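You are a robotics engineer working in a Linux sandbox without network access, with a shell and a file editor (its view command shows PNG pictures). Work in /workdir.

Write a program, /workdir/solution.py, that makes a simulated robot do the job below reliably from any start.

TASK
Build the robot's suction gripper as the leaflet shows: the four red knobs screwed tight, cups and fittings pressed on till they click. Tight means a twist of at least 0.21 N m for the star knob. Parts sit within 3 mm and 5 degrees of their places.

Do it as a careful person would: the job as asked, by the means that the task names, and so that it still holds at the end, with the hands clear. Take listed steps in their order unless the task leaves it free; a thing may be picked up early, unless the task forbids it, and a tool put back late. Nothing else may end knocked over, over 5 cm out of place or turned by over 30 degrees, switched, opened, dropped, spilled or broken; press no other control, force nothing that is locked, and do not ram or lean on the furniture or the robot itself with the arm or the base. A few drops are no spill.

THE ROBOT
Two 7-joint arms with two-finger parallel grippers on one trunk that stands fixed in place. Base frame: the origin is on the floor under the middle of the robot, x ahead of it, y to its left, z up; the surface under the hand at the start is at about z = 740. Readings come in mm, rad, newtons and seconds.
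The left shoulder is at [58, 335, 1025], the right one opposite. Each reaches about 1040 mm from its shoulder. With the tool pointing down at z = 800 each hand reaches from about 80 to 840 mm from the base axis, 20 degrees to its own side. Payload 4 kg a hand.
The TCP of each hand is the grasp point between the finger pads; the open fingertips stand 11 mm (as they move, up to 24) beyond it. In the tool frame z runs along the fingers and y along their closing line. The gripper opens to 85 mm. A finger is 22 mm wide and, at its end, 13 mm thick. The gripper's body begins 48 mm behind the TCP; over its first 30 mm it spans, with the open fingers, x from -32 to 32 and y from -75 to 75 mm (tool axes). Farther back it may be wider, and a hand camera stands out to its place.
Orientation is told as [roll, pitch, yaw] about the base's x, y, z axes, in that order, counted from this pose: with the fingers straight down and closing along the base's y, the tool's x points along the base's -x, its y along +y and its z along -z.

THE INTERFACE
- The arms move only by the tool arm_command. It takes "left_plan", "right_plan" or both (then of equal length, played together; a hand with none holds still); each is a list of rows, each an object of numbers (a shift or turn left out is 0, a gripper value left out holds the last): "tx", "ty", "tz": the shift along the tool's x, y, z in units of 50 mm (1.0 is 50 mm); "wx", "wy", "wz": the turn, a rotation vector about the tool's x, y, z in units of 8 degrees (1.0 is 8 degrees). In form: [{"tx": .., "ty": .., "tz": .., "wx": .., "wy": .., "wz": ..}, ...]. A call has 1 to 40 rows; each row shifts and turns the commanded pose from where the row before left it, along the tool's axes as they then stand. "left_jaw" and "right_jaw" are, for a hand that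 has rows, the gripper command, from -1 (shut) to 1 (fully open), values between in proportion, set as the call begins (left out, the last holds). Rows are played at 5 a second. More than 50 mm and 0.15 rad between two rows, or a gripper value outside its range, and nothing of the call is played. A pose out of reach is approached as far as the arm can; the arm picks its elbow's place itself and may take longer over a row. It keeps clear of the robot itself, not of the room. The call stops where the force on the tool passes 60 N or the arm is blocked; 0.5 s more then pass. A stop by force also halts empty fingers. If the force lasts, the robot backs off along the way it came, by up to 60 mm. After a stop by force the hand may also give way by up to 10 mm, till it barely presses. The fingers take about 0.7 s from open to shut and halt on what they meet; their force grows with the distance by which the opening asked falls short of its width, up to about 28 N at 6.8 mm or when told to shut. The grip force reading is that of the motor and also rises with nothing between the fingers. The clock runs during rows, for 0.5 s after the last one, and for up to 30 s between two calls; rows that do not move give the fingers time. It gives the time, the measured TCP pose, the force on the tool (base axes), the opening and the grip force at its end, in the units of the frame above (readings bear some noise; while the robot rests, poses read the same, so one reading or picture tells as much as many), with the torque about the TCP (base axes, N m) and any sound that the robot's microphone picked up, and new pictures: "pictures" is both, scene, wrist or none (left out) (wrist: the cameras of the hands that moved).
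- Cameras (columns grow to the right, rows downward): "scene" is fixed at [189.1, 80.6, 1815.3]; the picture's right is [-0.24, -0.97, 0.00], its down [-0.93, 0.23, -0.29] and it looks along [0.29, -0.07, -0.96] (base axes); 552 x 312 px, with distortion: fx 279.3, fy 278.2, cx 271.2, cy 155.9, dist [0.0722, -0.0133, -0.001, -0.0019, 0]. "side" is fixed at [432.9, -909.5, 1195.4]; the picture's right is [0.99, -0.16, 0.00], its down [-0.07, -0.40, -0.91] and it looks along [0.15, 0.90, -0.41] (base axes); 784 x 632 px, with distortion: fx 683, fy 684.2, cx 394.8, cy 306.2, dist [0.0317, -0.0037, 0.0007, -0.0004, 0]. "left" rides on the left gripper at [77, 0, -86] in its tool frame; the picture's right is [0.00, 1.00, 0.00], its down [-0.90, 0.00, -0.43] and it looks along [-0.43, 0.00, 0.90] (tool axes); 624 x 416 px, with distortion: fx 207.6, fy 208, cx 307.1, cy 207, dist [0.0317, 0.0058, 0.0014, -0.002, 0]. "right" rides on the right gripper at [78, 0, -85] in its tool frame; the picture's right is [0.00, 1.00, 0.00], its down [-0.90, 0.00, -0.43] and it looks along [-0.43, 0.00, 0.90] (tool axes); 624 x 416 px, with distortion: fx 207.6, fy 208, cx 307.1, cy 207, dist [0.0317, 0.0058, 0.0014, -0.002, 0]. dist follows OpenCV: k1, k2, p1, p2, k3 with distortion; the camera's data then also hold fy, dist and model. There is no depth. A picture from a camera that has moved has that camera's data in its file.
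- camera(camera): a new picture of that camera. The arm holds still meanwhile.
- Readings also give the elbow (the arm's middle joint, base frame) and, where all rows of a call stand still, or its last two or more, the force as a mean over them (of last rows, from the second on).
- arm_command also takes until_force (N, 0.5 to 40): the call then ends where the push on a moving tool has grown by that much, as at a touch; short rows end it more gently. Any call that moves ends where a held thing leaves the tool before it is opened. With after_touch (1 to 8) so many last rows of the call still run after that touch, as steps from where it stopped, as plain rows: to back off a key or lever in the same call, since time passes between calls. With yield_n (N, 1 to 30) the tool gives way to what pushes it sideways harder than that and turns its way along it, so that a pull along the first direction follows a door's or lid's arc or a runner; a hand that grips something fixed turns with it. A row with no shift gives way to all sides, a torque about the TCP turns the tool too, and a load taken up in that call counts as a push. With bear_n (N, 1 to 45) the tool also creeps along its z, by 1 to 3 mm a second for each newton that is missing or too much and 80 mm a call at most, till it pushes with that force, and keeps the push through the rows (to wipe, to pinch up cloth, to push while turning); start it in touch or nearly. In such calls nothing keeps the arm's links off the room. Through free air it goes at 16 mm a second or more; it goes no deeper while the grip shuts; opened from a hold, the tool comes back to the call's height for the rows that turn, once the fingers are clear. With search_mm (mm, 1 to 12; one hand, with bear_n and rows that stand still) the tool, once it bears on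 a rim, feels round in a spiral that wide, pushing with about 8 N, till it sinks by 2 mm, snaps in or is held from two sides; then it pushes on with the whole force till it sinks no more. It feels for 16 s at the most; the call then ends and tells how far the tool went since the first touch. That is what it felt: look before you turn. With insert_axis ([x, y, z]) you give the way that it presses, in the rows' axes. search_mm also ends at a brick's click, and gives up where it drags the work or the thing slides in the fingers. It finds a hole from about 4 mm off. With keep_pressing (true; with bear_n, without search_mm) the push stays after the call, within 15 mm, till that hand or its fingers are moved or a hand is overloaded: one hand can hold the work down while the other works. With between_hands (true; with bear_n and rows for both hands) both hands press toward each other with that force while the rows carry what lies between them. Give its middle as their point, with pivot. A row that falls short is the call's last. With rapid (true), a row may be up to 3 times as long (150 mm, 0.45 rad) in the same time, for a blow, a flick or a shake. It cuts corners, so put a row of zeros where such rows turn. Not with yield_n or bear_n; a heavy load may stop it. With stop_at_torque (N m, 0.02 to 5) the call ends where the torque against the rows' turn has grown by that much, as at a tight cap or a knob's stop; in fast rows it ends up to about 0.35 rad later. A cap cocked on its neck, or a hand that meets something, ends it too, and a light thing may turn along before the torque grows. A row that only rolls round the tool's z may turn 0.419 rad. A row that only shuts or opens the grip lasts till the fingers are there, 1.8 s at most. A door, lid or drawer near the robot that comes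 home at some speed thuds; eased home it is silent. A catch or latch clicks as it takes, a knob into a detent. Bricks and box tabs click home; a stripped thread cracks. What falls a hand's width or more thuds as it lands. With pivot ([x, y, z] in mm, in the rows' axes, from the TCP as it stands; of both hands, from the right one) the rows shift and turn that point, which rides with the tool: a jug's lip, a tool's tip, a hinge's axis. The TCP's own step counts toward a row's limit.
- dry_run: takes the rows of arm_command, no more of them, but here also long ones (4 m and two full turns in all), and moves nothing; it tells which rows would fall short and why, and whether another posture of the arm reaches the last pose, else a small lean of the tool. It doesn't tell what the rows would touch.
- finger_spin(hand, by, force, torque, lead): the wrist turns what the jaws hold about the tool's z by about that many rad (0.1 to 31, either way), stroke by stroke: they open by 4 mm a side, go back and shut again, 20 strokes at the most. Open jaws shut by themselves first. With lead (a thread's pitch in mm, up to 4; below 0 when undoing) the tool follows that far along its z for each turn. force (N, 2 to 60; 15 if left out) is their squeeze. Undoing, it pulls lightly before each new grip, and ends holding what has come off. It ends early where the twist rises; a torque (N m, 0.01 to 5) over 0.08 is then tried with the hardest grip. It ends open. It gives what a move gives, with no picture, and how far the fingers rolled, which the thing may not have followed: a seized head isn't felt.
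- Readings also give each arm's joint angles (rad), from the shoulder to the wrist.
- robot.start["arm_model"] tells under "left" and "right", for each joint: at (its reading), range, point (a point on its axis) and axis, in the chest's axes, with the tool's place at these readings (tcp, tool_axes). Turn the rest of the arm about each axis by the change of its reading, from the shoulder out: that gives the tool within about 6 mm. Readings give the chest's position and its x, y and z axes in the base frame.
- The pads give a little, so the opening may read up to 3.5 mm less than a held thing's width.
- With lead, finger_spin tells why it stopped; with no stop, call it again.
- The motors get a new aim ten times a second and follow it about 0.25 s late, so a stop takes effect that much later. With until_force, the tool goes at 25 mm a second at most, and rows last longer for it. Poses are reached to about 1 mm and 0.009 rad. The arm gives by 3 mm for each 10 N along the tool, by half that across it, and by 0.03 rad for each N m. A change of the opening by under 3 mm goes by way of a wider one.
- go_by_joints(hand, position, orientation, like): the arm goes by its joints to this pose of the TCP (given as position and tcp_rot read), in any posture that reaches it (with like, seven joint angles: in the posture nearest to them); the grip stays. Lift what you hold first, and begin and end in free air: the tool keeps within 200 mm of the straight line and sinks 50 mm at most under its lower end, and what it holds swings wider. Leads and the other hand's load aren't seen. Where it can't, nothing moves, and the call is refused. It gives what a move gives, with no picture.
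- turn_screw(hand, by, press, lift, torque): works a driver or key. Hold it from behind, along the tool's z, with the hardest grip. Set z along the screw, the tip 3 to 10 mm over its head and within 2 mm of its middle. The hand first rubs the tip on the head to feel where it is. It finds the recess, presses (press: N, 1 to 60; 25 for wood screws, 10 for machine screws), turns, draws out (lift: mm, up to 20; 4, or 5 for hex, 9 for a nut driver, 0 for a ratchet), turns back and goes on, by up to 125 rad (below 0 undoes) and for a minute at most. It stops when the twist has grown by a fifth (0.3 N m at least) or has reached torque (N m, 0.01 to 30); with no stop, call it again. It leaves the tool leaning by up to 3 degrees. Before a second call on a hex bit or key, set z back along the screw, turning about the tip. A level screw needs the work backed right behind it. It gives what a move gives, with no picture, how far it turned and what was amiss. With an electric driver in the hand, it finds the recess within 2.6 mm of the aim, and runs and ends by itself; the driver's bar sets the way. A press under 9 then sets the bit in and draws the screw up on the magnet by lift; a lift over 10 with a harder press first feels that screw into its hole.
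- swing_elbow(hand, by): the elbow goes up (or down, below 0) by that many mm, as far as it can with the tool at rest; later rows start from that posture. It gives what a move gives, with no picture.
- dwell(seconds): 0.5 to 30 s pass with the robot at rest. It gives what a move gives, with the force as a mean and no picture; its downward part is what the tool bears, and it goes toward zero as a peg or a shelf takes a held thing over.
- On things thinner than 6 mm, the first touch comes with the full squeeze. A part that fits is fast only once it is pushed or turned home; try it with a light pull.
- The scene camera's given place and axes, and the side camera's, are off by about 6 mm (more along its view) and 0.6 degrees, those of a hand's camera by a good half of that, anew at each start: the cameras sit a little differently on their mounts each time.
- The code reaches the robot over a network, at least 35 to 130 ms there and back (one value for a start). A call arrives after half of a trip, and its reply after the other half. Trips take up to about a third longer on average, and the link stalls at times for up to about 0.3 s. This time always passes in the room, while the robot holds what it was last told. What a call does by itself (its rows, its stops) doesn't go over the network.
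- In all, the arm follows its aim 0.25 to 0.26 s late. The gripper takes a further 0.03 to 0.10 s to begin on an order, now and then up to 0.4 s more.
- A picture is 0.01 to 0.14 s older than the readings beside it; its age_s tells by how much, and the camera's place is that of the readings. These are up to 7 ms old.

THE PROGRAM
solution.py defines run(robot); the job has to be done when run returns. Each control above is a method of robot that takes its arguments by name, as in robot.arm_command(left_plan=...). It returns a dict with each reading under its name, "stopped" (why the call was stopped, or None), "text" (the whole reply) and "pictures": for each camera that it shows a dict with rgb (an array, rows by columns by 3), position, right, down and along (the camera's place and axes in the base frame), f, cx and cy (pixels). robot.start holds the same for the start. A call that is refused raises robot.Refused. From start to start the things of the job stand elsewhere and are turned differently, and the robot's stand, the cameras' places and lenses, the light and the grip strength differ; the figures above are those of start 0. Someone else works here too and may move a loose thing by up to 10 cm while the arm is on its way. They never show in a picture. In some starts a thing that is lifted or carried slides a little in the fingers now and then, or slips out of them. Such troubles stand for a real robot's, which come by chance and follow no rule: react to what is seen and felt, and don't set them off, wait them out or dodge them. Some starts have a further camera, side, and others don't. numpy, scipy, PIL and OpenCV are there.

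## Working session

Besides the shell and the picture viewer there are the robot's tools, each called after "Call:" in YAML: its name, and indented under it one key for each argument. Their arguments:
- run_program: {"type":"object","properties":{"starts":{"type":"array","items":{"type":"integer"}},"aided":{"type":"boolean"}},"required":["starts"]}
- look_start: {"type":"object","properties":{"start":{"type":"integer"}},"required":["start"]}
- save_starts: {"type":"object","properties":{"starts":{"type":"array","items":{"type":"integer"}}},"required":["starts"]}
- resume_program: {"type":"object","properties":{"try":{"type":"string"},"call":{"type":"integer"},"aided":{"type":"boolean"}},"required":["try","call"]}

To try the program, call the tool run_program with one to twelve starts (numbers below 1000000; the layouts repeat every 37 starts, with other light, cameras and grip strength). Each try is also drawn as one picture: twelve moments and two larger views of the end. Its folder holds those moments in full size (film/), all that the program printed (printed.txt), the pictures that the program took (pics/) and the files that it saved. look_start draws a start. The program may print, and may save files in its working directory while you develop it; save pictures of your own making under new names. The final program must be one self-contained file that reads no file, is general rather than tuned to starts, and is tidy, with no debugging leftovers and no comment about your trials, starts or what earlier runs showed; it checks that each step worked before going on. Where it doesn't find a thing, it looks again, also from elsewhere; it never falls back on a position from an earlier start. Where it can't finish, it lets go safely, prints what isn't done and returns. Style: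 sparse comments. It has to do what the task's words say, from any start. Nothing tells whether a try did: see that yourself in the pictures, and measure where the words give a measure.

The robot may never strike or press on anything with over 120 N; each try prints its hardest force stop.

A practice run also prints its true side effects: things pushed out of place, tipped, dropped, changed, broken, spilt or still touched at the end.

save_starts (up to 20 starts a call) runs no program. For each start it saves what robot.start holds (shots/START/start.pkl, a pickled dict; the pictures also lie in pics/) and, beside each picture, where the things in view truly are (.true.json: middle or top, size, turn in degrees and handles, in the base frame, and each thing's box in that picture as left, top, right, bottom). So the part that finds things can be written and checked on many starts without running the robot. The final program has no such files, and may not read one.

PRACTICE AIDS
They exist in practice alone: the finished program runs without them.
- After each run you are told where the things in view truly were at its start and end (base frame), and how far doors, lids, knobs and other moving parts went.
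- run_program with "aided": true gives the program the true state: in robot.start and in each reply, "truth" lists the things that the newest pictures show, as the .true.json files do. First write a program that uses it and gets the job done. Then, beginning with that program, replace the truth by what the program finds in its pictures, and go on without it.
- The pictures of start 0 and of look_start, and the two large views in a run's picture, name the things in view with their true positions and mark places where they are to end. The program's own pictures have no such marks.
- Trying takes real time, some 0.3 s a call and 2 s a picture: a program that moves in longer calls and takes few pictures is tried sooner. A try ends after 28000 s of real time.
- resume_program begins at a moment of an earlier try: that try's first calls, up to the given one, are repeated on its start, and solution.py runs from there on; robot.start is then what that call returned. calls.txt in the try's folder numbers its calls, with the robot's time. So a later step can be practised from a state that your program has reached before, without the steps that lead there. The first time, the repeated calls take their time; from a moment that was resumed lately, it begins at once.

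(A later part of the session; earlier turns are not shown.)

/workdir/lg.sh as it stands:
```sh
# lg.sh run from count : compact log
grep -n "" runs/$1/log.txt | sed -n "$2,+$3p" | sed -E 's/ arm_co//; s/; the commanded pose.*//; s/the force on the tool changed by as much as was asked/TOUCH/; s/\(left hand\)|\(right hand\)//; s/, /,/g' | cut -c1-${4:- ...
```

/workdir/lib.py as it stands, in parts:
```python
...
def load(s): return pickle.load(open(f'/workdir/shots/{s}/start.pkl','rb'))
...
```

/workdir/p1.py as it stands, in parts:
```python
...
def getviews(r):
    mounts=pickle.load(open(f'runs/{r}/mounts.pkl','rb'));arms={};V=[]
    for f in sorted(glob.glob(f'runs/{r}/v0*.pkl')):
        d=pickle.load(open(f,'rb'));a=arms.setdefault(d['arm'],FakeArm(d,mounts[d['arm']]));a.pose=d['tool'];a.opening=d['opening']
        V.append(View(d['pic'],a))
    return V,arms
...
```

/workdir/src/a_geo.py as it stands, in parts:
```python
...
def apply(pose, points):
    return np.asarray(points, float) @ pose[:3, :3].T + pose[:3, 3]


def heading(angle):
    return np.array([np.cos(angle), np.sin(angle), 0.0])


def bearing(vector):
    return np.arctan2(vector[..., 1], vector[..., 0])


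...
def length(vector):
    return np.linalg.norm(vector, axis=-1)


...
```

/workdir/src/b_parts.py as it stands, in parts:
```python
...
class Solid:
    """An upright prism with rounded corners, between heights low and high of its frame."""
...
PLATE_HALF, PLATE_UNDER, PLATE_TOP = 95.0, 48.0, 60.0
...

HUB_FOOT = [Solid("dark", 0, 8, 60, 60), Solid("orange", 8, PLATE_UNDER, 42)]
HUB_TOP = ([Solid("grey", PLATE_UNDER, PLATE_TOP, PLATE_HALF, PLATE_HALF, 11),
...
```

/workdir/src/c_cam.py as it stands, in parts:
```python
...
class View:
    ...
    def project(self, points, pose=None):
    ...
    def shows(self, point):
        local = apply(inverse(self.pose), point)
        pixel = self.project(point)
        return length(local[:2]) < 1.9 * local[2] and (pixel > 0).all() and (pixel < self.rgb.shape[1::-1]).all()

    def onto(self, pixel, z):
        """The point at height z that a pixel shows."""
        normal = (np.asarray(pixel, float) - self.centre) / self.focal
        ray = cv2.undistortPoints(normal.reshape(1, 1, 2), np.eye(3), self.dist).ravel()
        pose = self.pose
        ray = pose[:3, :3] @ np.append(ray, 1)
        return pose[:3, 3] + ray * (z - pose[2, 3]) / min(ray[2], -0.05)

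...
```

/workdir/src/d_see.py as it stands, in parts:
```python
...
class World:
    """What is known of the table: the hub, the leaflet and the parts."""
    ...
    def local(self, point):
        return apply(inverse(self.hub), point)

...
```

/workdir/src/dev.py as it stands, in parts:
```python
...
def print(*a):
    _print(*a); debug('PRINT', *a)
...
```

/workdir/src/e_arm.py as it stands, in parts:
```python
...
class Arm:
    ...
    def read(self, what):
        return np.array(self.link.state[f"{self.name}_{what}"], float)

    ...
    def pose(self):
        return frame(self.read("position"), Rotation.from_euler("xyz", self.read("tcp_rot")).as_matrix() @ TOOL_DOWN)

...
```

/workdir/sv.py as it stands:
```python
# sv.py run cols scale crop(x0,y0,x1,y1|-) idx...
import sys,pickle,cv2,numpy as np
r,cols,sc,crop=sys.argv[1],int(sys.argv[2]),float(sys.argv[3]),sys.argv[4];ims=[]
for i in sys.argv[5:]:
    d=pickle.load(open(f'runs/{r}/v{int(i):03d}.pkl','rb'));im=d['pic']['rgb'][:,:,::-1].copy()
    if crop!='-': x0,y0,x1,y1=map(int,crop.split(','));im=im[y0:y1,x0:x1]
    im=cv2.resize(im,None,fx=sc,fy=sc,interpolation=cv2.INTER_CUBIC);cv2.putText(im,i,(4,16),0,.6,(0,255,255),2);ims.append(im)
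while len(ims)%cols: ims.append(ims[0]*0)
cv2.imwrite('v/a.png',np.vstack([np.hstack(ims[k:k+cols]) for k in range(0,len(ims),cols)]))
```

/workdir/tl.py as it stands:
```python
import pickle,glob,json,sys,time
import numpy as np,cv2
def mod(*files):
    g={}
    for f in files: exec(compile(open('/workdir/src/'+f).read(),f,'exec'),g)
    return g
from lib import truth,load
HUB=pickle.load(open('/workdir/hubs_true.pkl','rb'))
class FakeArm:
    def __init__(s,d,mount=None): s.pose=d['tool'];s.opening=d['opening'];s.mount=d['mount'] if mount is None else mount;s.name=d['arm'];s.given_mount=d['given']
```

```bash
cd /workdir; for s in 2 11 17 33; do echo == $s; grep '^####' runs/019_start$s/log.txt | grep -v 'truth-in\|Traceback' | cut -c6-120 | sed 's/\[array.*//' | grep -v '^[0-9]* in-hand\|slid [a-z]* -\?0\.[0-9]*$' | head -48; done
```

```text
== 2
103 step boom ejector [ -94.04 -148.     20.5 ] blocked 5
114 pick ejector right cost 0.4 lean 0 [0. 0. 0.]
127 slid ejector 3812 0.0 [ 7.7  7.7 11.5 11.4 15.  13.7]
134 step boom knob [ 81.64 130.    10.  ] blocked 4
140 pick knob right cost 0.2 lean 0 [0. 0. 0.]
161 step boom knob [-114.88   71.3    10.  ] blocked 3
166 pick knob right cost 0.9 lean 0 [0. 0. 0.]
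180 slid knob 9.208835619442347
197 settle knob 1852.0545074428521 1707.6397186047695 1864.6388697018751 [0. 0. 1.] [-0.02  0.    1.  ] 
197 step boom knob [-105.08   -0.49   10.  ] blocked 2
205 pick knob right cost 1.7 lean 30 [-20.   0.   0.]
221 slid knob 5.372208689256713
238 settle knob 1798.1779128665828 1679.3093227046343 1809.0169443379204 [0. 0. 1.] [0.04 0.   1.  ] 
238 step boom knob [ 82.47 -60.57  10.  ] blocked 1
252 pick boom right cost 0.5 lean 0 [0. 0. 0.]
267 slid boom 10426 0.5 [16.1 15.8 18.7 17.3 23.  22.8]
286 slid boom 10426 0.0 [17.  17.  19.  19.2 22.9 23.6]
307 settle knob 1654.3038419212967 1544.5587657163264 1667.7900792342627 [0. 0. 1.] [-0.08  0.02  1.  ] 
307 step boom knob [126.12 -67.3   10.  ] blocked 1
313 pick knob right cost 0.2 lean 0 [0. 0. 0.]
334 step boom boom [174.48 116.73   9.4 ] blocked 0
334 PRINT real 421 sim 334 cpu 46
== 11
137 step boom knob [-99.5  -14.29  10.  ] blocked 2
158 pick knob right cost 2.1 lean 20 [-20.   0.   0.]
176 slid knob 8.540145019495386
197 settle knob 1946.8532699013535 1771.479141873689 1963.729299289714 [0. 0. 1.] [-0.01  0.05  1.  ] 
197 step boom cup [-80.2   52.84  15.  ] blocked 1
217 pick boom left cost 1.3 lean 0 [0. 0. 0.]
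231 slid boom 10544 -0.5 [ 7.9  7.9 11.3 12.6 18.2 18.4]
244 slid boom 10544 -0.5 [12.5 12.4 13.8 15.3 18.4 19. ]
284 settle cup 597.8794647149084 597.8794647149084 607.932530139643 [0.   0.97 0.24] [-0.13  0.97  0.22] 
284 step boom cup [-69.85  59.19  15.57] blocked 1
293 pick boom left cost 0.3 lean 0 [0. 0. 0.]
307 slid boom 10071 -0.5 [ 9.9  9.7 13.1 15.1 22.3 22.3]
319 slid boom 10071 -1.5 [21.8 21.4 21.6 23.4 24.7 24.9]
338 settle boom 6329.099335611467 4837.931358904705 6473.834307483354 [0. 0. 1.] [-0.01 -0.14  0.99] 
338 step boom cup [-69.85  59.19  15.57] blocked 1
347 pick boom left cost 0.3 lean 0 [0. 0. 0.]
360 slid boom 10010 0.0 [18.  18.  19.6 19.5 23.5 23.8]
373 slid boom 10010 -0.5 [12.5 12.4 15.2 16.4 22.2 22.8]
381 step boom cup [-69.85  59.19  15.57] blocked 1
385 pick boom left cost 0.3 lean 0 [0. 0. 0.]
398 slid boom 10369 0.5 [17.9 17.9 19.7 19.  23.7 23.6]
411 slid boom 10369 -0.5 [12.5 12.3 14.8 16.  21.9 22.3]
419 step boom cup [-69.85  59.19  15.57] blocked 1
423 pick boom left cost 0.3 lean 0 [0. 0. 0.]
436 slid boom 10557 0.0 [17.3 17.3 19.1 18.8 23.3 23.2]
455 slid boom 10557 -0.5 [12.6 12.6 15.1 15.7 21.2 22. ]
475 settle cup 3028.380839604216 2454.921710669628 3111.9860815982756 [0. 0. 1.] [ 0.08 -0.01  1.  ] 
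475 step boom boom [150.72 160.89   9.4 ] blocked 0
475 PRINT real 584 sim 475 cpu 83
== 17
132 step boom knob [205.48  79.58  10.  ] blocked 4
138 pick knob left cost 1.1 lean 20 [0. 0. 0.]
159 step boom knob [172.35   5.94  10.  ] blocked 3
163 pick knob left cost 1.1 lean 20 [0. 0. 0.]
185 step boom cup [-79.79 -59.71  15.  ] blocked 2
201 pick cup right cost 5.8 lean 60 [-50.   0.   0.]
222 slid cup 7.143573895064002
277 settle cup 4200.731046342208 2938.0208056768297 4234.814198952137 [0. 0. 1.] [ 0.02 -0.02  1.  ] 
306 settle cup 629.5481948963699 524.7328190977828 648.0803271573144 [0. 0. 1.] [-0.04 -0.14  0.99] 
306 step boom cup [72.81 41.96 15.  ] blocked 1
313 pick boom left cost 1.9 lean 0 [0. 0. 0.]
330 slid boom 3585 0.5 [15.9 15.6 20.3 16.9 26.1 19.1]
341 slid boom 3585 0.5 [13.  12.9 19.6 16.3 27.4 20.7]
350 step boom cup [72.81 41.96 15.  ] blocked 1
356 pick boom left cost 1.6 lean 0 [0. 0. 0.]
371 slid boom 8847 0.5 [22.7 22.6 23.8 23.4 25.2 25.8]
371 PRINT the boom slid in the fingers; trying again.
375 slid boom 8847 -0.5 [17.5 17.1 18.  19.5 22.6 24.3]
384 step boom cup [72.81 41.96 15.  ] blocked 1
390 pick boom left cost 1.6 lean 0 [0. 0. 0.]
403 slid boom 8901 0.5 [23.  23.  24.4 23.6 27.3 26.4]
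403 PRINT the boom slid in the fingers; trying again.
407 slid boom 8901 -0.5 [13.4 13.4 16.1 16.8 23.4 23.6]
419 step boom cup [72.81 41.96 15.  ] blocked 1
428 pick boom left cost 1.6 lean 0 [0. 0. 0.]
442 slid boom 8756 0.5 [23.4 23.3 24.9 24.  27.5 26.6]
442 PRINT the boom slid in the fingers; trying again.
446 slid boom 8756 -0.5 [13.6 13.6 16.4 17.1 24.2 23.5]
454 step boom cup [72.81 41.96 15.  ] blocked 1
458 pick boom left cost 1.6 lean 0 [0. 0. 0.]
472 slid boom 8951 0.5 [21.8 21.8 23.7 22.9 26.8 26.3]
491 slid boom 8951 0.0 [13.8 13.8 17.3 18.1 24.8 24.4]
509 settle cup 3244.5212787901255 2250.179300634906 3250.651692947158 [0. 0. 1.] [-0.   -0.03  1.  ] 
509 step boom cup [119.73  34.41  15.  ] blocked 1
514 pick cup left cost 1.1 lean 10 [0. 0. 0.]
536 step boom boom [128.73 276.82   9.4 ] blocked 0
536 PRINT real 677 sim 536 cpu 77
== 33
89 step boom boom [239.21 415.9    9.4 ] blocked 2
108 pick boom right cost 8.3 lean 50 [0. 0. 0.]
130 slid boom 3928 0.0 [ 6.1  6.1 12.9 12.7 19.3 18.9]
139 step boom boom [170.34 377.29   9.4 ] blocked 2
142 pick boom right cost 2.9 lean 30 [0. 0. 0.]
154 slid boom 5613 0.0 [ 4.5  4.5  9.2  9.9 18.2 17.9]
162 step boom knob [-76.86 104.89  10.  ] blocked 1
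168 pick knob right cost 1.3 lean 20 [19.32  5.18  0.  ]
191 step boom boom [-97.82 285.18   9.4 ] blocked 0
191 PRINT real 242 sim 191 cpu 43
```

```bash
cd /workdir; for s in 22 35; do echo == $s; grep '^####' runs/019_start$s/log.txt | grep -v 'truth-in\|Traceback' | cut -c6-140 | sed 's/\[array.*//' | head -30; done
```

```text
== 22
123 step boom knob [217.89  47.16  10.  ] blocked 4
130 pick knob left cost 1.2 lean 10 [0. 0. 0.]
138 in-hand knob match 0.97 [ 0.12 -0.    0.02] miss [ 1.36 -1.15 -0.63]
142 slid knob -0.3671754225118001
150 step boom boom [-131.99   66.94    9.4 ] blocked 3
154 pick boom left cost 0.8 lean 0 [-20.   0.   0.]
162 in-hand boom match 0.89 [ 0.78 -0.    0.  ] miss [-2.15  0.3   0.51]
171 slid boom 6717 0.0 [14.8 14.8 18.5 18.  25.5 23.1]
179 step boom cup [-57.67 -85.16  15.  ] blocked 2
188 pick cup right cost 4.8 lean 60 [-25.  -43.3   0. ]
196 in-hand cup match 0.91 [0.47 0.   0.81] miss [ 0.16 -1.38  2.05]
205 slid cup 7.2758094769269785
226 settle cup 4063.3244555609367 3119.7705131852226 4093.4709638296013 [0. 0. 1.] [-0.05 -0.01  1.  ] 
226 step boom knob [82.5  -4.18 10.  ] blocked 1
252 pick filter right cost 0.2 lean 10 [0. 0. 0.]
262 in-hand filter match 0.78 [-0.42  0.   -0.07] miss [-1.33 -1.05 -0.02]
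265 slid filter 2793 0.0 [ 3.2  3.2 10.6 10.6 15.4 15.8]
273 step boom knob [82.5  -4.18 10.  ] blocked 1
295 pick filter right cost 0.2 lean 10 [0. 0. 0.]
303 in-hand filter match 0.80 [-0.38 -0.   -0.07] miss [-0.51 -0.81  0.22]
307 slid filter 2732 0.0 [ 3.   3.  10.6 10.6 15.4 16.1]
315 step boom knob [82.5  -4.18 10.  ] blocked 1
343 pick filter right cost 0.2 lean 10 [0. 0. 0.]
351 in-hand filter match 0.78 [-0.43 -0.   -0.08] miss [ 0.86 -0.76 -0.45]
354 slid filter 2754 0.0 [ 3.3  3.3 10.6 10.5 15.3 16. ]
363 step boom knob [82.5  -4.18 10.  ] blocked 1
391 pick filter right cost 0.2 lean 10 [0. 0. 0.]
399 in-hand filter match 0.80 [-0.37 -0.   -0.07] miss [-1.64  0.18 -1.7 ]
402 slid filter 2893 0.0 [ 3.   3.  11.3 10.8 16.3 16.7]
410 step boom knob [82.5  -4.18 10.  ] blocked 1
== 35
127 step boom cup [ 101.85 -144.87   15.  ] blocked 5
138 pick cup right cost 0.3 lean 0 [0. 0. 0.]
149 PRINT the cup was not gripped; trying again.
253 settle knob 2339.4296974658246 2118.931805215036 2346.2218551090473 [0. 0. 1.] [-0.01 -0.02  1.  ] 
279 settle cup 1037.0550223943046 1037.0550223943046 1047.8583391139139 [0.   0.91 0.41] [-0.01  0.9   0.44] 
386 settle ejector -104.02792183421599 -1674.635921834063 1358.469687461985 [0. 0. 1.] [0.02 0.5  0.86] 
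450 settle knob 861.941778133931 861.941778133931 1227.5980605166646 [ 0.  0. -1.] [ 0.72  0.27 -0.64] 
838 settle knob 2225.253249747622 1950.3631041526558 2229.184786614007 [0. 0. 1.] [0.02 0.02 1.  ] 
1022 settle cup 508.23311530033243 508.23311530033243 1250.438874102972 [0.   0.91 0.41] [0.14 0.89 0.42] 
1077 settle knob 334.2897097698745 334.2897097698745 589.2227150806447 [0. 1. 0.] [ 0.35  0.93 -0.14] 
1120 settle boom 1018.9602633573336 1018.9602633573336 1764.6100775580305 [0. 1. 0.] [-0.01  0.89 -0.46] 
1310 settle knob 2023.5606512164604 1826.3437441403362 2033.013008653496 [0. 0. 1.] [0.02 0.02 1.  ] 
1342 settle cup 170.0806656568409 170.0806656568409 630.6098919532101 [0.   0.91 0.41] [0.88 0.29 0.39] 
1496 settle boom 1223.8644710554208 1223.8644710554208 1773.647620580011 [ 0.16  0.   -0.99] [ 0.3  -0.27 -0.92] 
1546 settle knob 55.312035132368464 55.312035132368464 62.98666283980435 [0.   0.91 0.42] [0.05 0.9  0.42] 
1638 settle boom 1154.0339645717527 1154.0339645717527 1743.7816019248678 [ 0.16  0.   -0.99] [ 0.11 -0.26 -0.96] 
1664 settle boom 7651.1827287016595 4406.201415931299 7867.518387170592 [0. 0. 1.] [-0.01  0.15  0.99] 
1715 settle knob 1568.6638921186986 1425.7073246176142 1573.588215747749 [0. 0. 1.] [-0.02  0.01  1.  ] 
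1726 settle boom 10324.681603363251 6277.283842243993 10331.324956341923 [0. 0. 1.] [-0. -0.  1.] 
1726 PRINT Stopping: a boom could not be fitted.
1731 PRINT Not fitted: boom, boom, boom, boom, knob, knob, knob, knob, cup, cup, cup, cup, filter, ejector, silencer, sensor.
1731 PRINT real 2152 sim 1731 cpu 467
```

```bash
cd /workdir; python sv.py 019_start35 3 0.8 - 0 2 5 7 10 13; grep -c . runs/019_start35/log.txt; cat p1.py; sh lg.sh 019_start35 1 4 200
```

```text
812
from tl import *
globals().update(mod('a_geo.py','b_parts.py','c_cam.py','d_see.py'))
np.set_printoptions(suppress=True,precision=1,linewidth=200)
def getviews(r):
    mounts=pickle.load(open(f'runs/{r}/mounts.pkl','rb'));arms={};V=[]
    for f in sorted(glob.glob(f'runs/{r}/v0*.pkl')):
        d=pickle.load(open(f,'rb'));a=arms.setdefault(d['arm'],FakeArm(d,mounts[d['arm']]));a.pose=d['tool'];a.opening=d['opening']
        V.append(View(d['pic'],a))
    return V,arms
def report(w,s):
    T=truth(s);used=set()
    for p in w.parts:
        c=[(length(p.middle[:2]-t['centre'][:2]),i) for i,t in enumerate(T) if p.kind in t['name']];d,i=min(c)
        dy=np.degrees(bearing(p.pose[:3,0]))-T[i]['yaw'];m=60 if p.kind=='knob' else 360;dy=(dy+m/2)%m-m/2
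        if d<20: used.add(i)
        if 1 or d>2.5 or (p.kind not in ROUND and abs(dy)>6) or not p.upright: print('  ',p.kind,w.local(p.middle),'err %.1f yaw %.0f sure %.2f'%(d,0 if p.kind in ROUND else dy,p.sureness),p.upright)
    print(s,len(w.parts),'missing',[(t['name'],w.local(t['centre'])) for i,t in enumerate(T) if i not in used])
def overlay(v,w):
    im=v.rgb[:,:,::-1].copy();im[v.hand>0]+=np.array([40,0,0],np.uint8)
    im=cv2.resize(im,None,fx=2,fy=2,interpolation=cv2.INTER_CUBIC)
    for so,pl in w.bodies():
        P=apply(pl,so.corners)
        if apply(inverse(v.pose),P)[:,2].min()<20: continue
        cv2.polylines(im,[cv2.convexHull(((v.project(P)*2+.5)*16).astype(np.int32))],True,(0,255,0),1,cv2.LINE_AA,4)
    return im
if __name__=='__main__':
  for r in sys.argv[1:]:
    V,arms=getviews(r);w=World(pickle.load(open(f'runs/{r}/hub.pkl','rb')));t0=time.time()
    for a in arms.values(): w.tints[a]=table_tint([v for v in V if v.arm is a],w.hub)
    for v in V: w.prepare(v)
    w.find_leaflet(V);print('leaflet',w.local(w.leaflet[:3,3]),time.time()-t0)
    w.discover(V[::-1])
    print(time.time()-t0);report(w,int(r.split('start')[1]))
    cv2.imwrite('v/a.png',np.vstack([np.hstack([overlay(V[i],w) for i in row]) for row in((3,7),(10,13))]))
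1:5.7 l n24 {} p[383.8,635.4,1087.6] r[-0.002,0.001,2.749] F[0.8,-0.4,-0.1] Tz0.01 w85.2 j[-0.4,0.3,0.5,1.4,-0.1,1.5,1.3] v0
2:11.1 r n24 {} p[385.0,-627.8,1090.5] r[-0.002,0.0,-2.754] F[-0.5,-0.1,0.4] Tz-0.02 w84.9 j[1.7,-0.4,2.1,1.4,0.4,1.5,0.8] v0
3:20.8 go_by_ r n0 {'hand': 'right','position': [385.0,-627.8,1090.5],'orientation': [-0.002,0.0,-2.754],'like': [-0.75,0.4,0,1.4,0,1.4,-1]} p[385.0,-628.1,1090.3] r[-0.002,-0.002,-2.756] F[0.2,0.3,-0
4:22.9 l n1 {} p[384.3,634.7,1087.7] r[-0.002,0.001,2.747] F[0.3,-0.2,-0.5] Tz0.0 w85.2 j[-0.4,0.3,0.5,1.4,-0.1,1.5,1.3] v0
5:28.3 l n20 {'left_jaw': 1.0} p[514.5,-118.1,1039.9] r[0.003,0.0,2.229] F[0.1,0.0,0.5] Tz-0.01 w85.2 j[0.8,0.9,-0.0,0.5,0.0,1.8,0.1] v0
```

View /workdir/v/a.png

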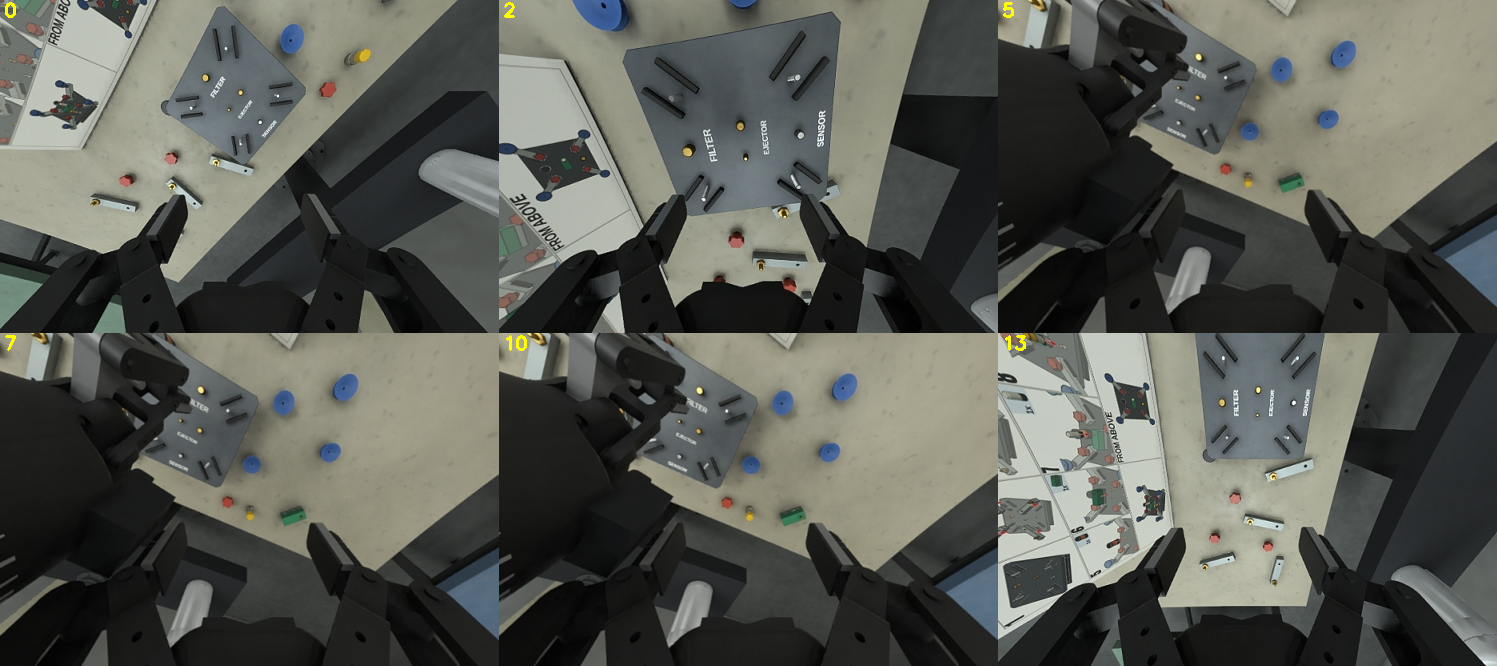

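```bash
cd /workdir; sed -n '3p;13,22p' runs/019_start35/log.txt | cut -c1-330
```

```text
20.8 go_by_ r n0 {'hand': 'right', 'position': [385.0, -627.8, 1090.5], 'orientation': [-0.002, 0.0, -2.754], 'like': [-0.75, 0.4, 0, 1.4, 0, 1.4, -1]} p[385.0, -628.1, 1090.3] r[-0.002, -0.002, -2.756] F[0.2, 0.3, -0.2] Tz0.03 w84.9 j[-1.5, 0.7, -1.4, 1.3, 0.7, 1.7, 0.6] v0
46.6 arm_co l n12 {'left_jaw': 1.0} p[550.0, -166.3, 891.2] r[-0.002, 0.002, -1.752] F[-0.7, 0.4, -1.2] Tz-0.01 w85.2 j[0.8, 1.1, 0.3, 0.4, -0.2, 1.6, -2.1] v4
47.6 arm_co l n2 {'pictures': 'wrist'} p[550.3, -166.5, 891.5] r[0.0, 0.002, -1.754] F[0.8, 0.5, -0.3] Tz-0.01 w85.2 j[0.8, 1.1, 0.3, 0.4, -0.2, 1.6, -2.1] v4
49.5 arm_co l n26 {} p[546.5, -166.4, 961.4] r[0.007, -0.002, -1.754] F[-0.4, -0.4, -0.1] Tz-0.05 w85.2 j[0.8, 1.2, 0.3, 0.0, -0.3, 1.9, -2.2] v5
    | left hand out of reach, approached as far as the arm can: row 2 (row 2: joint 4 at its end (1 is at the shoulder); short by 12.0 mm and 0.0 rad)
50.3 arm_co r n1 {} p[385.1, -628.0, 1090.3] r[-0.002, -0.002, -2.756] F[0.1, 0.6, 0.4] Tz0.02 w84.9 j[-1.5, 0.7, -1.4, 1.3, 0.7, 1.7, 0.6] v5
53.1 arm_co r n15 {'right_jaw': 1.0} p[552.7, -272.0, 1053.9] r[-0.009, -0.002, -2.688] F[2.8, -10.4, 4.1] Tz0.11 w84.6 j[-0.4, 0.7, -1.2, 1.2, 0.6, 1.6, -0.1] v5
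    | right hand out of reach, approached as far as the arm can: row 11 (row 11: the arm would meet the other arm; short by 13.0 mm and 0.0 rad)
54.1 arm_co r n2 {'pictures': 'wrist'} p[553.0, -272.1, 1054.4] r[-0.017, 0.005, -2.684] F[2.7, -11.6, 3.7] Tz0.14 w84.7 j[-0.5, 0.7, -1.2, 1.2, 0.6, 1.6, -0.1] v5
54.9 arm_co r n19 {'right_jaw': 1.0} p[552.9, -272.0, 1054.4] r[-0.017, 0.005, -2.684] F[2.4, -11.7, 4.8] Tz0.17 w84.7 j[-0.5, 0.7, -1.2, 1.2, 0.6, 1.6, -0.1] v6
    | right hand out of reach, approached as far as the arm can: row 1 (row 1: the arm would meet the other arm; short by 9.0 mm and 0.122 rad)
```

```bash
cd /workdir; python -c "
import pickle
for s in (11,17,22): print(pickle.load(open(f'runs/019_start{s}/hub.pkl','rb'))[:3].round(2).tolist())"; grep -n '^#### \(217\|284\|293\|338\|347\|381\) ' runs/019_start11/log.txt | cut -c1-50; awk '$1>229 && $1<243 || $1>305 && $1<316 || $1>358 && $1<369' runs/019_start11/log.txt | cut -c1-150; echo; awk '$1>328 && $1<341' runs/019_start17/log.txt | cut -c1-150
```

```text
[[1.0, -0.01, 0.0, 509.92], [0.01, 1.0, 0.0, -100.04], [0.0, 0.0, 1.0, 740.0]]
[[1.0, -0.01, 0.0, 609.84], [0.01, 1.0, 0.0, 49.87], [0.0, 0.0, 1.0, 740.0]]
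[[1.0, -0.01, 0.0, 509.9], [0.01, 1.0, 0.0, -0.06], [0.0, 0.0, 1.0, 740.0]]
87:#### 217 pick boom left cost 1.3 lean 0 [0. 0. 
129:#### 284 settle cup 597.8794647149084 597.8794
130:#### 284 step boom cup [-69.85  59.19  15.57] 
133:#### 293 pick boom left cost 0.3 lean 0 [0. 0.
171:#### 338 settle boom 6329.099335611467 4837.93
172:#### 338 step boom cup [-69.85  59.19  15.57] 
175:#### 347 pick boom left cost 0.3 lean 0 [0. 0.
206:#### 381 step boom cup [-69.85  59.19  15.57] 
230.4 arm_co l n13 {} p[432.9, 119.1, 802.8] r[-0.005, 0.0, 1.821] F[-0.2, -1.5, -1.0] Tz-0.02 w22.1 j[0.5, 0.6, -0.1, 1.9, 0.1, 0.6, 0.7] v27
231.4 arm_co l n2 {'pictures': 'wrist'} p[432.7, 118.9, 802.9] r[-0.005, 0.0, 1.821] F[0.0, 0.8, -0.9] Tz-0.01 w22.1 j[0.5, 0.6, -0.1, 1.9, 0.1, 0.6, 
232.7 arm_co l n1 {} p[431.2, 116.6, 781.1] r[0.004, -0.002, 1.829] F[0.3, -0.1, -1.3] Tz-0.02 w22.1 j[0.5, 0.7, -0.1, 1.9, 0.1, 0.6, 0.7] v28
235.8 arm_co l n7 {'until_force': 5} p[445.9, 66.7, 780.8] r[0.004, -0.003, 1.829] F[-0.9, 0.8, -1.0] Tz0.03 w22.1 j[0.6, 0.7, -0.1, 1.8, 0.1, 0.7, 0.
238.5 arm_co l n6 {'until_force': 6} p[431.0, 118.0, 781.7] r[0.004, -0.002, 1.829] F[0.0, 0.2, -2.3] Tz0.0 w22.1 j[0.5, 0.7, -0.1, 1.9, 0.1, 0.6, 0.7
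239.9 arm_co l n2 {'until_force': 6} p[431.4, 117.7, 802.5] r[0.002, -0.002, 1.829] F[-0.2, -0.6, -2.3] Tz-0.02 w22.1 j[0.5, 0.6, -0.1, 1.9, 0.1, 0.6,
305.6 arm_co l n12 {} p[433.7, 117.1, 800.1] r[-0.001, 0.002, 1.82] F[0.7, 0.6, -1.4] Tz0.01 w22.1 j[0.4, 0.6, -0.2, 1.9, 0.2, 0.6, 0.6] v35
306.6 arm_co l n2 {'pictures': 'wrist'} p[433.5, 117.4, 800.6] r[-0.001, 0.002, 1.82] F[0.3, -0.5, -0.1] Tz0.05 w22.1 j[0.4, 0.6, -0.2, 1.9, 0.2, 0.6,
307.9 arm_co l n1 {} p[432.7, 115.9, 782.0] r[0.0, -0.002, 1.829] F[0.8, -0.3, -1.1] Tz-0.01 w22.1 j[0.4, 0.7, -0.2, 1.9, 0.2, 0.6, 0.6] v36
311.1 arm_co l n7 {'until_force': 5} p[447.3, 65.8, 783.0] r[0.002, -0.008, 1.831] F[-0.7, 0.1, -1.1] Tz-0.02 w22.1 j[0.5, 0.7, -0.2, 1.8, 0.2, 0.7, 0
313.8 arm_co l n6 {'until_force': 6} p[434.0, 116.1, 784.9] r[0.002, 0.0, 1.831] F[-0.9, -0.8, -0.8] Tz-0.01 w22.1 j[0.4, 0.7, -0.2, 1.9, 0.2, 0.6, 0.
315.2 arm_co l n2 {'until_force': 6} p[433.7, 116.0, 804.5] r[0.002, -0.002, 1.831] F[0.2, -0.2, -0.9] Tz-0.01 w22.1 j[0.4, 0.6, -0.2, 1.9, 0.2, 0.6, 
359.4 arm_co l n10 {} p[432.9, 117.5, 802.5] r[-0.004, 0.0, 1.827] F[-0.6, -0.3, -1.1] Tz-0.02 w21.9 j[0.4, 0.6, -0.2, 1.9, 0.2, 0.6, 0.6] v42
360.4 arm_co l n2 {'pictures': 'wrist'} p[432.9, 117.5, 802.1] r[-0.004, -0.002, 1.827] F[0.8, 0.7, -1.3] Tz0.0 w21.9 j[0.4, 0.6, -0.2, 1.9, 0.2, 0.6,
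361.8 arm_co l n1 {} p[432.5, 115.5, 783.8] r[-0.004, -0.002, 1.829] F[-0.2, -0.4, -1.1] Tz0.03 w21.9 j[0.4, 0.7, -0.2, 1.9, 0.2, 0.6, 0.6] v43
365.0 arm_co l n7 {'until_force': 5} p[446.0, 65.9, 783.4] r[-0.002, -0.003, 1.827] F[0.2, 1.0, -1.2] Tz-0.04 w21.9 j[0.5, 0.7, -0.2, 1.8, 0.2, 0.7, 0
367.7 arm_co l n6 {'until_force': 6} p[432.5, 116.2, 783.4] r[0.004, 0.0, 1.829] F[-0.9, -0.4, -0.4] Tz0.01 w21.9 j[0.4, 0.7, -0.2, 1.9, 0.2, 0.6, 0.6

329.0 arm_co l n22 {} p[668.6, 266.3, 802.7] r[-0.002, 0.0, -1.688] F[-0.9, 0.1, 0.0] Tz0.01 w21.9 j[0.3, 1.0, 0.3, 1.2, -0.3, 1.1, -1.4] v40
330.0 arm_co l n2 {'pictures': 'wrist'} p[668.6, 266.2, 802.9] r[-0.002, 0.0, -1.688] F[0.5, 0.1, -1.3] Tz-0.01 w21.9 j[0.3, 1.0, 0.3, 1.2, -0.3, 1.1,
331.0 arm_co l n1 {} p[669.5, 267.1, 782.0] r[-0.002, 0.0, -1.69] F[-0.6, -0.2, -1.0] Tz-0.02 w21.9 j[0.3, 1.0, 0.3, 1.2, -0.3, 1.0, -1.3] v41
334.2 arm_co l n8 {'until_force': 5} p[662.0, 217.0, 781.5] r[-0.002, 0.0, -1.688] F[0.2, 0.7, -1.4] Tz0.02 w21.9 j[0.3, 1.0, 0.3, 1.2, -0.3, 1.0, -1.
336.9 arm_co l n5 {'until_force': 6} p[668.8, 266.1, 782.0] r[-0.002, 0.0, -1.688] F[0.8, -0.3, -1.2] Tz0.0 w21.9 j[0.3, 1.0, 0.3, 1.2, -0.3, 1.0, -1.
338.3 arm_co l n2 {'until_force': 6} p[668.3, 266.5, 802.0] r[-0.002, 0.0, -1.688] F[-0.4, 0.3, -1.3] Tz0.05 w21.9 j[0.3, 1.0, 0.3, 1.2, -0.3, 1.1, -1
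340.4 arm_co l n6 {} p[651.4, 481.6, 794.5] r[0.002, 0.002, -2.354] F[0.4, -0.5, 0.0] Tz-0.05 w21.9 j[-0.2, 1.0, 0.2, 1.2, -0.2, 1.0, -0.4] v41
```

```bash
cd /workdir; python sv.py 019_start11 2 1.2 - 26 27 31 32; sed -n '104,128p' runs/019_start11/log.txt | grep -v '^#\|every row' | cut -c1-140 | head -12
```

```text
238.5 arm_co l n6 {'until_force': 6} p[431.0, 118.0, 781.7] r[0.004, -0.002, 1.829] F[0.0, 0.2, -2.3] Tz0.0 w22.1 j[0.5, 0.7, -0.1, 1.9, 0.1
239.9 arm_co l n2 {'until_force': 6} p[431.4, 117.7, 802.5] r[0.002, -0.002, 1.829] F[-0.2, -0.6, -2.3] Tz-0.02 w22.1 j[0.5, 0.6, -0.1, 1.9,
243.1 arm_co l n12 {} p[616.3, 332.9, 796.2] r[-0.007, 0.0, 2.36] F[-0.5, -0.7, -1.6] Tz0.0 w22.1 j[0.0, 0.8, 0.0, 1.4, -0.0, 0.9, 0.8] v28
244.1 arm_co l n2 {'pictures': 'wrist'} p[615.6, 332.5, 795.6] r[-0.005, -0.002, 2.359] F[-0.1, -0.5, -1.0] Tz0.06 w22.1 j[0.0, 0.8, 0.0, 1.
246.0 arm_co l n3 {'until_force': 3} p[615.2, 332.8, 780.6] r[0.007, 0.0, 2.36] F[0.5, -1.2, -0.4] Tz-0.02 w22.1 j[0.0, 0.9, 0.0, 1.4, -0.0,
247.7 arm_co l n7 {'until_force': 3} p[615.0, 333.8, 769.5] r[0.007, 0.0, 2.36] F[0.1, 0.2, 0.2] Tz-0.01 w22.1 j[0.0, 0.9, 0.0, 1.4, -0.0, 0
    | stopped in row 6 (left hand): the force on the tool changed by as much as was asked; the commanded pose now lies on the row's line, as
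248.7 arm_co l n1 {'left_jaw': -0.15} p[615.0, 333.8, 769.5] r[0.007, 0.0, 2.36] F[0.9, -0.4, -0.2] Tz0.03 w36.5 j[0.0, 0.9, 0.0, 1.4, -0.0,
250.5 arm_co l n3 {'until_force': 8} p[615.2, 333.7, 800.3] r[0.007, 0.0, 2.36] F[-0.2, 0.1, 0.4] Tz-0.02 w36.5 j[0.0, 0.8, 0.0, 1.4, -0.0, 
251.3 arm_co l n1 {} p[615.6, 334.1, 824.6] r[0.005, 0.002, 2.36] F[-0.6, 0.0, -0.1] Tz0.01 w36.5 j[0.0, 0.8, 0.0, 1.4, -0.0, 0.9, 0.8] v29
252.3 arm_co l n2 {'pictures': 'wrist'} p[615.7, 334.1, 824.1] r[0.007, 0.0, 2.36] F[-0.4, 0.7, -0.7] Tz0.0 w36.5 j[0.0, 0.8, 0.0, 1.4, -0.0
258.3 arm_co l n23 {} p[456.5, 55.9, 840.0] r[0.319, -0.736, -1.903] F[-1.0, 0.6, 0.4] Tz0.02 w36.5 j[-0.0, 0.7, -0.2, 2.1, -1.4, 0.6, -0.2]
```

View /workdir/v/a.png

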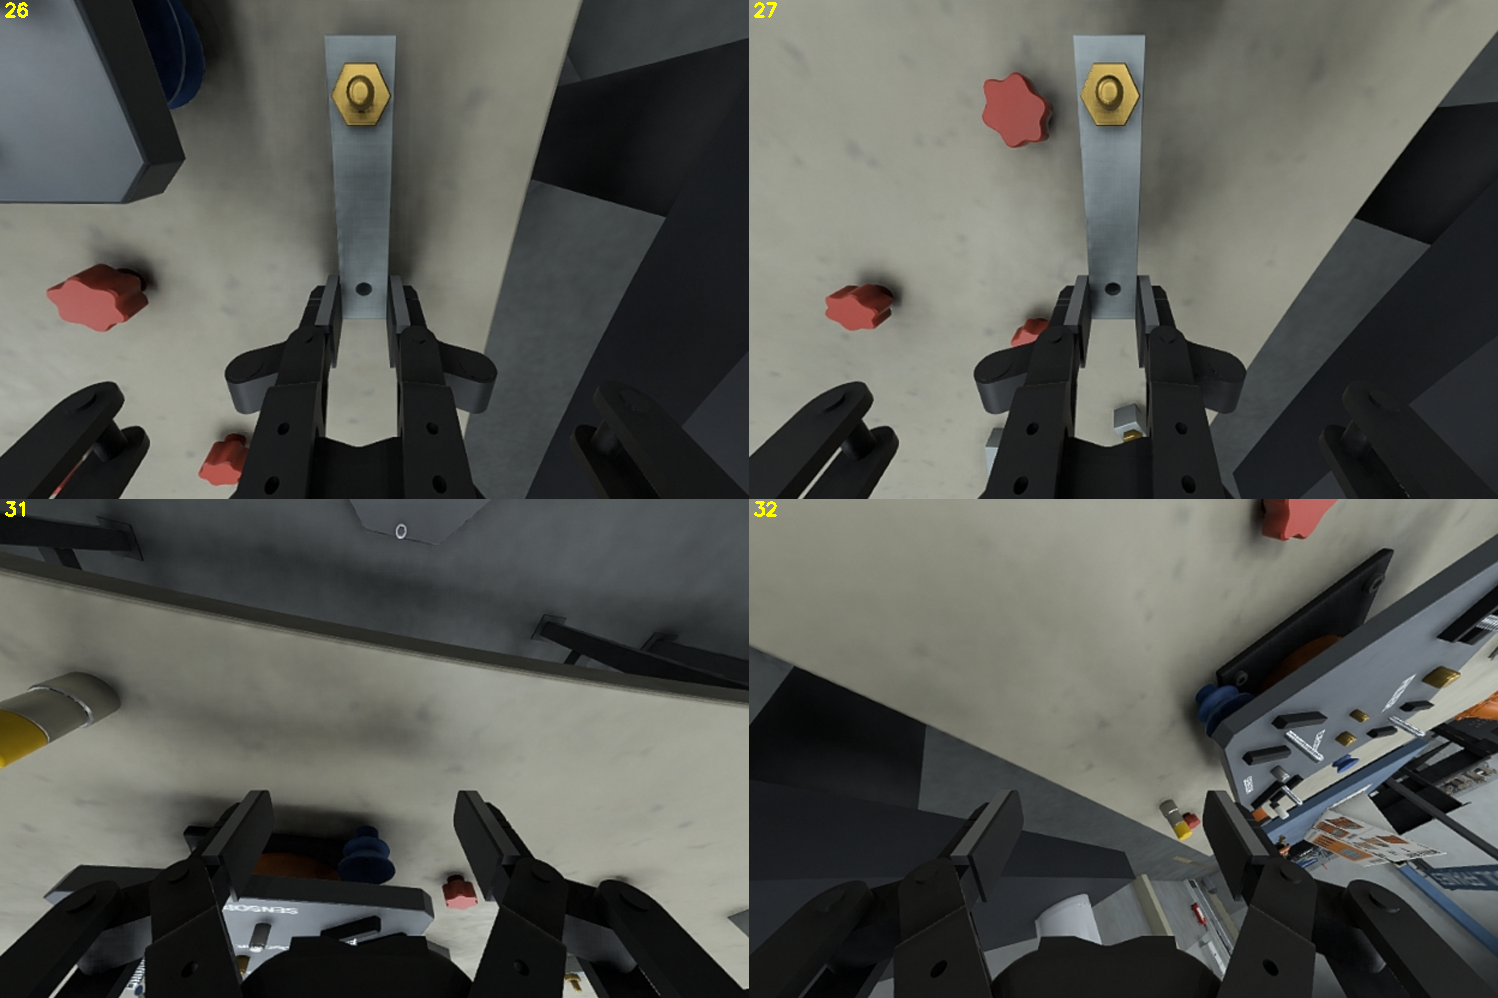

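```bash
cd /workdir; grep -A2 '^235.8\|^311.1\|^365.0' runs/019_start11/log.txt | grep '|' | cut -c1-260; grep -A2 '^334.2' runs/019_start17/log.txt | grep '|' | cut -c1-260; grep -n '235.8\|231.4' runs/019_start11/calls.txt | cut -c1-200; python sv.py 019_start11 2 3 180,230,420,360 30 31;  cp v/a.png v/b.png; python sv.py 019_start11 1 4 340,20,560,220 32; python -c "
import cv2,numpy as np
a=cv2.imread('v/a.png');b=cv2.imread('v/b.png');a=cv2.copyMakeBorder(a,0,0,0,b.shape[1]-a.shape[1],0);cv2.imwrite('v/a.png',np.vstack([a,b]))"
```

```text
    | stopped in row 7 (left hand): the force on the tool changed by as much as was asked; the commanded pose now lies on the row's line, as far along as the tool got
    | stopped in row 7 (left hand): the force on the tool changed by as much as was asked; the commanded pose now lies on the row's line, as far along as the tool got
    | stopped in row 7 (left hand): the force on the tool changed by as much as was asked; the commanded pose now lies on the row's line, as far along as the tool got
    | stopped in row 7 (left hand): the force on the tool changed by as much as was asked; the commanded pose now lies on the row's line, as far along as the tool got
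88:88 231.4 s arm_command
90:90 235.8 s arm_command
```

View /workdir/v/a.png

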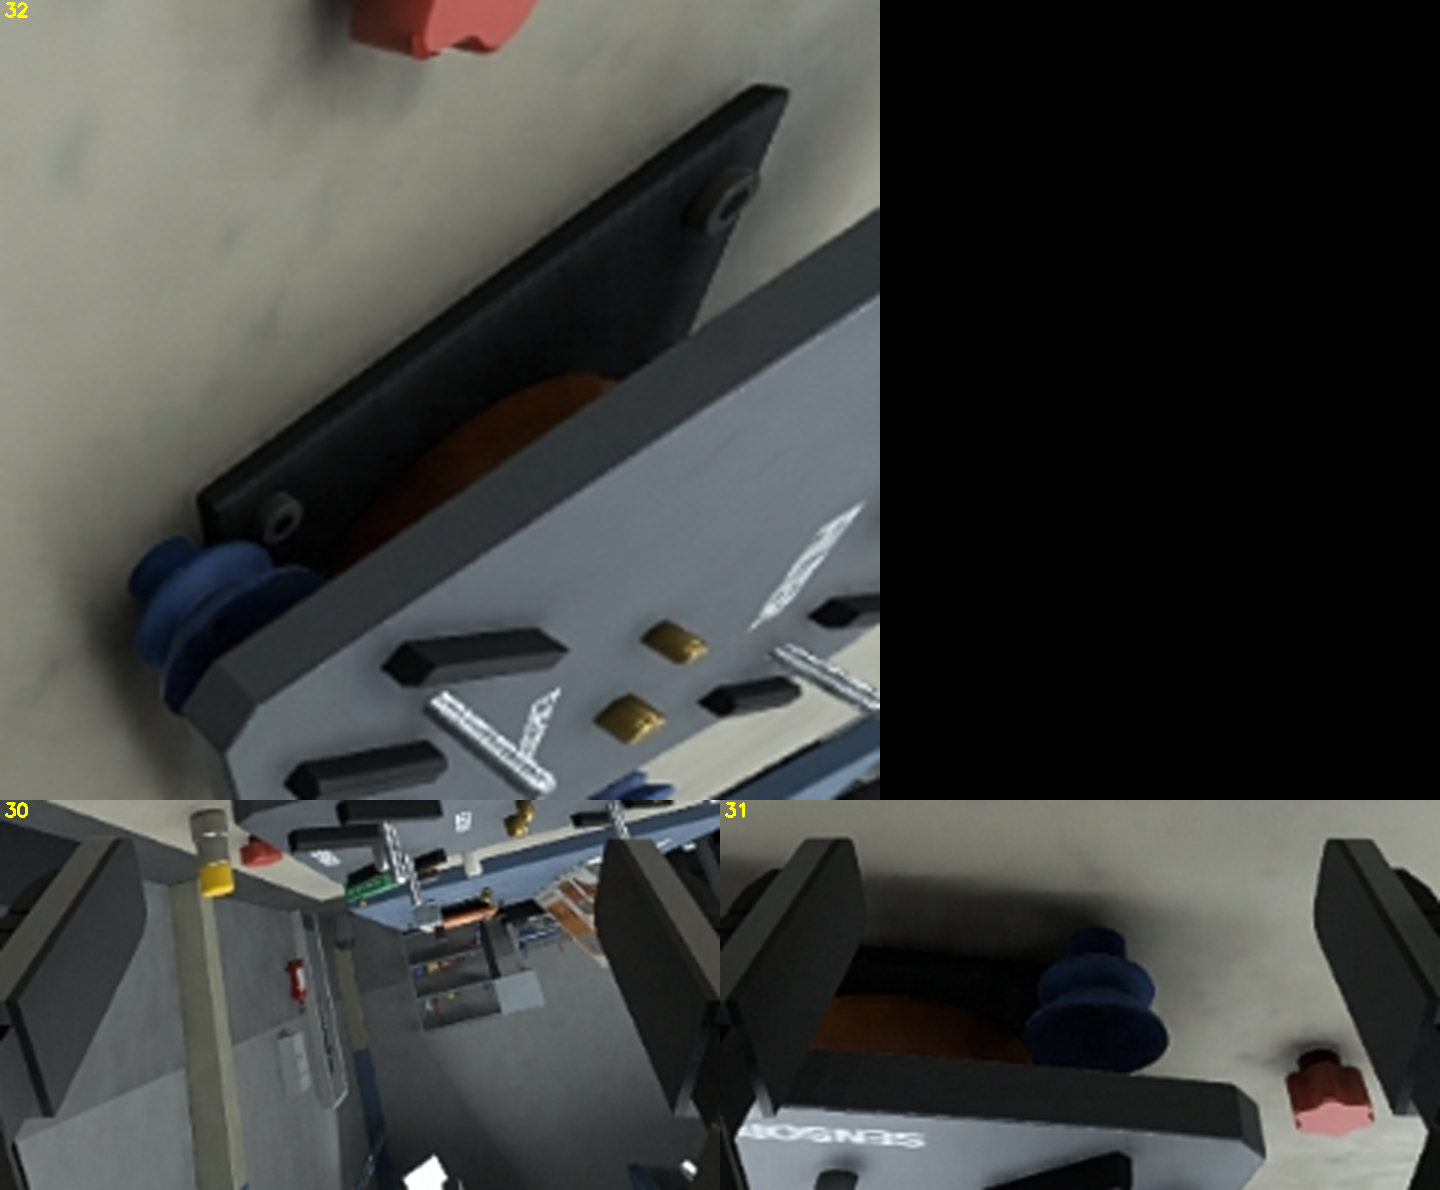

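```bash
cd /workdir; cat > q5.py <<'E'
from p1 import *
V,arms=getviews('019_start11');hub=pickle.load(open('runs/019_start11/hub.pkl','rb'));w=World(hub)
v=V[32]
for n,(x,y),zs in(('corner bottom',(757,85),[0]),('corner top',(790,92),[6,8,10,12]),('near corner top',(212,500),[6,8,10]),('near bottom',(197,495),[0]),('bolt',(735,197),[10,12,14]),('bolt2',(285,520),[10,12,14])):
    print(n,[w.local(v.onto((340+x/4-.4,20+y/4-.4),740+z)) for z in zs])
E
python q5.py; python - <<'E'
import pickle,numpy as np
for i in (25,26,27,28):
    d=pickle.load(open(f'/workdir/runs/019_start11/v{i:03d}.pkl','rb'))
    print(d['tool'][:3,3].round(1),[t for t in d['truth'] if 'boom' in t['name'] and np.linalg.norm(np.array(t['centre'])-d['tool'][:3,3])<90])
E
```

```text
corner bottom [array([61.6, 72.8,  0. ])]
corner top [array([61.2, 73. ,  6. ]), array([58.1, 75.6,  8. ]), array([55. , 78.3, 10. ]), array([51.9, 81. , 12. ])]
near corner top [array([-58.1,  76.4,   6. ]), array([-59.1,  79.1,   8. ]), array([-60.2,  81.7,  10. ])]
near bottom [array([-58. ,  73.3,   0. ])]
bolt [array([52.3, 61.1, 10. ]), array([49.3, 64.1, 12. ]), array([46.2, 67.1, 14. ])]
bolt2 [array([-44.9,  59.9,  10. ]), array([-46.3,  62.9,  12. ]), array([-47.6,  65.9,  14. ])]
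[372.8  51.2 835.7] []
[374.7  55.3 769.5] [{'name': 'gripper boom', 'centre': [374.0, 10.0, 756.0], 'size': [110.0, 22.0, 31.0], 'yaw': -90.0, 'tilt': 0, 'foot_top_z': [740.0, 771.0]}]
[432.7 118.9 802.9] [{'name': 'gripper boom', 'centre': [444.0, 75.0, 789.0], 'size': [110.0, 22.0, 31.0], 'yaw': -76.0, 'tilt': 1, 'foot_top_z': [773.0, 805.0]}]
[615.6 332.5 795.6] [{'name': 'gripper boom', 'centre': [647.0, 301.0, 781.0], 'size': [110.0, 22.0, 31.0], 'yaw': -45.0, 'tilt': 0, 'foot_top_z': [766.0, 797.0]}]
```

```bash
cd /workdir; python - <<'E'
def sub(f,a,b,n=1):
    s=open('src/'+f).read();assert s.count(a)>=1,(f,a);open('src/'+f,'w').write(s.replace(a,b) if n==0 else s.replace(a,b,n))
sub('b_parts.py','''HUB_FOOT = [Solid("dark", 0, 8, 60, 60), Solid("orange", 8, PLATE_UNDER, 42)]''','''HUB_FOOT = ([Solid("dark", 0, 6, 60, 73), Solid("orange", 6, PLATE_UNDER, 42)]
            + [Solid("dark", 6, 11, 6, x=x, y=y) for x in (-48, 48) for y in (-61, 61)])''')
E
cat > q6.py <<'E'
from p1 import *
# crops of the lowest views of the foot
out=[]
for r in sys.argv[1:]:
    V,arms=getviews(r);hub=pickle.load(open(f'runs/{r}/hub.pkl','rb'));w=World(hub);best={}
    for i,v in enumerate(V):
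        e=w.local(v.pose[:3,3]);k=int(np.round(bearing(e)/(np.pi/2)))%4;low=(abs(e[:2]).max()-95)/(e[2]-48)
        c=apply(hub,heading(k*np.pi/2)*65)
        if v.shows(c) and (v.project(c)[1]<230) and length(e)<380 and low>best.get(k,(.75,))[0]: best[k]=(low,i,c)
    for k,(low,i,c) in best.items():
        v=V[i];im=cv2.resize(v.rgb[:,:,::-1],None,fx=3,fy=3,interpolation=cv2.INTER_CUBIC);im=np.clip((im/255.)**.6*255,0,255).astype(np.uint8)
        for so in HUB_FOOT: cv2.polylines(im,[cv2.convexHull(((v.project(apply(hub,so.corners))*3+1)*16).astype(np.int32))],True,(0,255,0),1,cv2.LINE_AA,4)
        x,y=(v.project(c)*3).astype(int);im=np.pad(im,((300,300),(300,300),(0,0)))[y+130:y+470,x+50:x+550].copy();cv2.putText(im,f'{r} {i} side{k}',(4,16),0,.6,(0,255,255),2);out.append(im)
out=out[:9]
while len(out)%3: out.append(out[0]*0)
cv2.imwrite('v/a.png',np.vstack([np.hstack(out[k:k+3]) for k in range(0,len(out),3)]))
E
python q6.py 019_start11 019_start17 019_start22 019_start2
```

```text
(no output)
```

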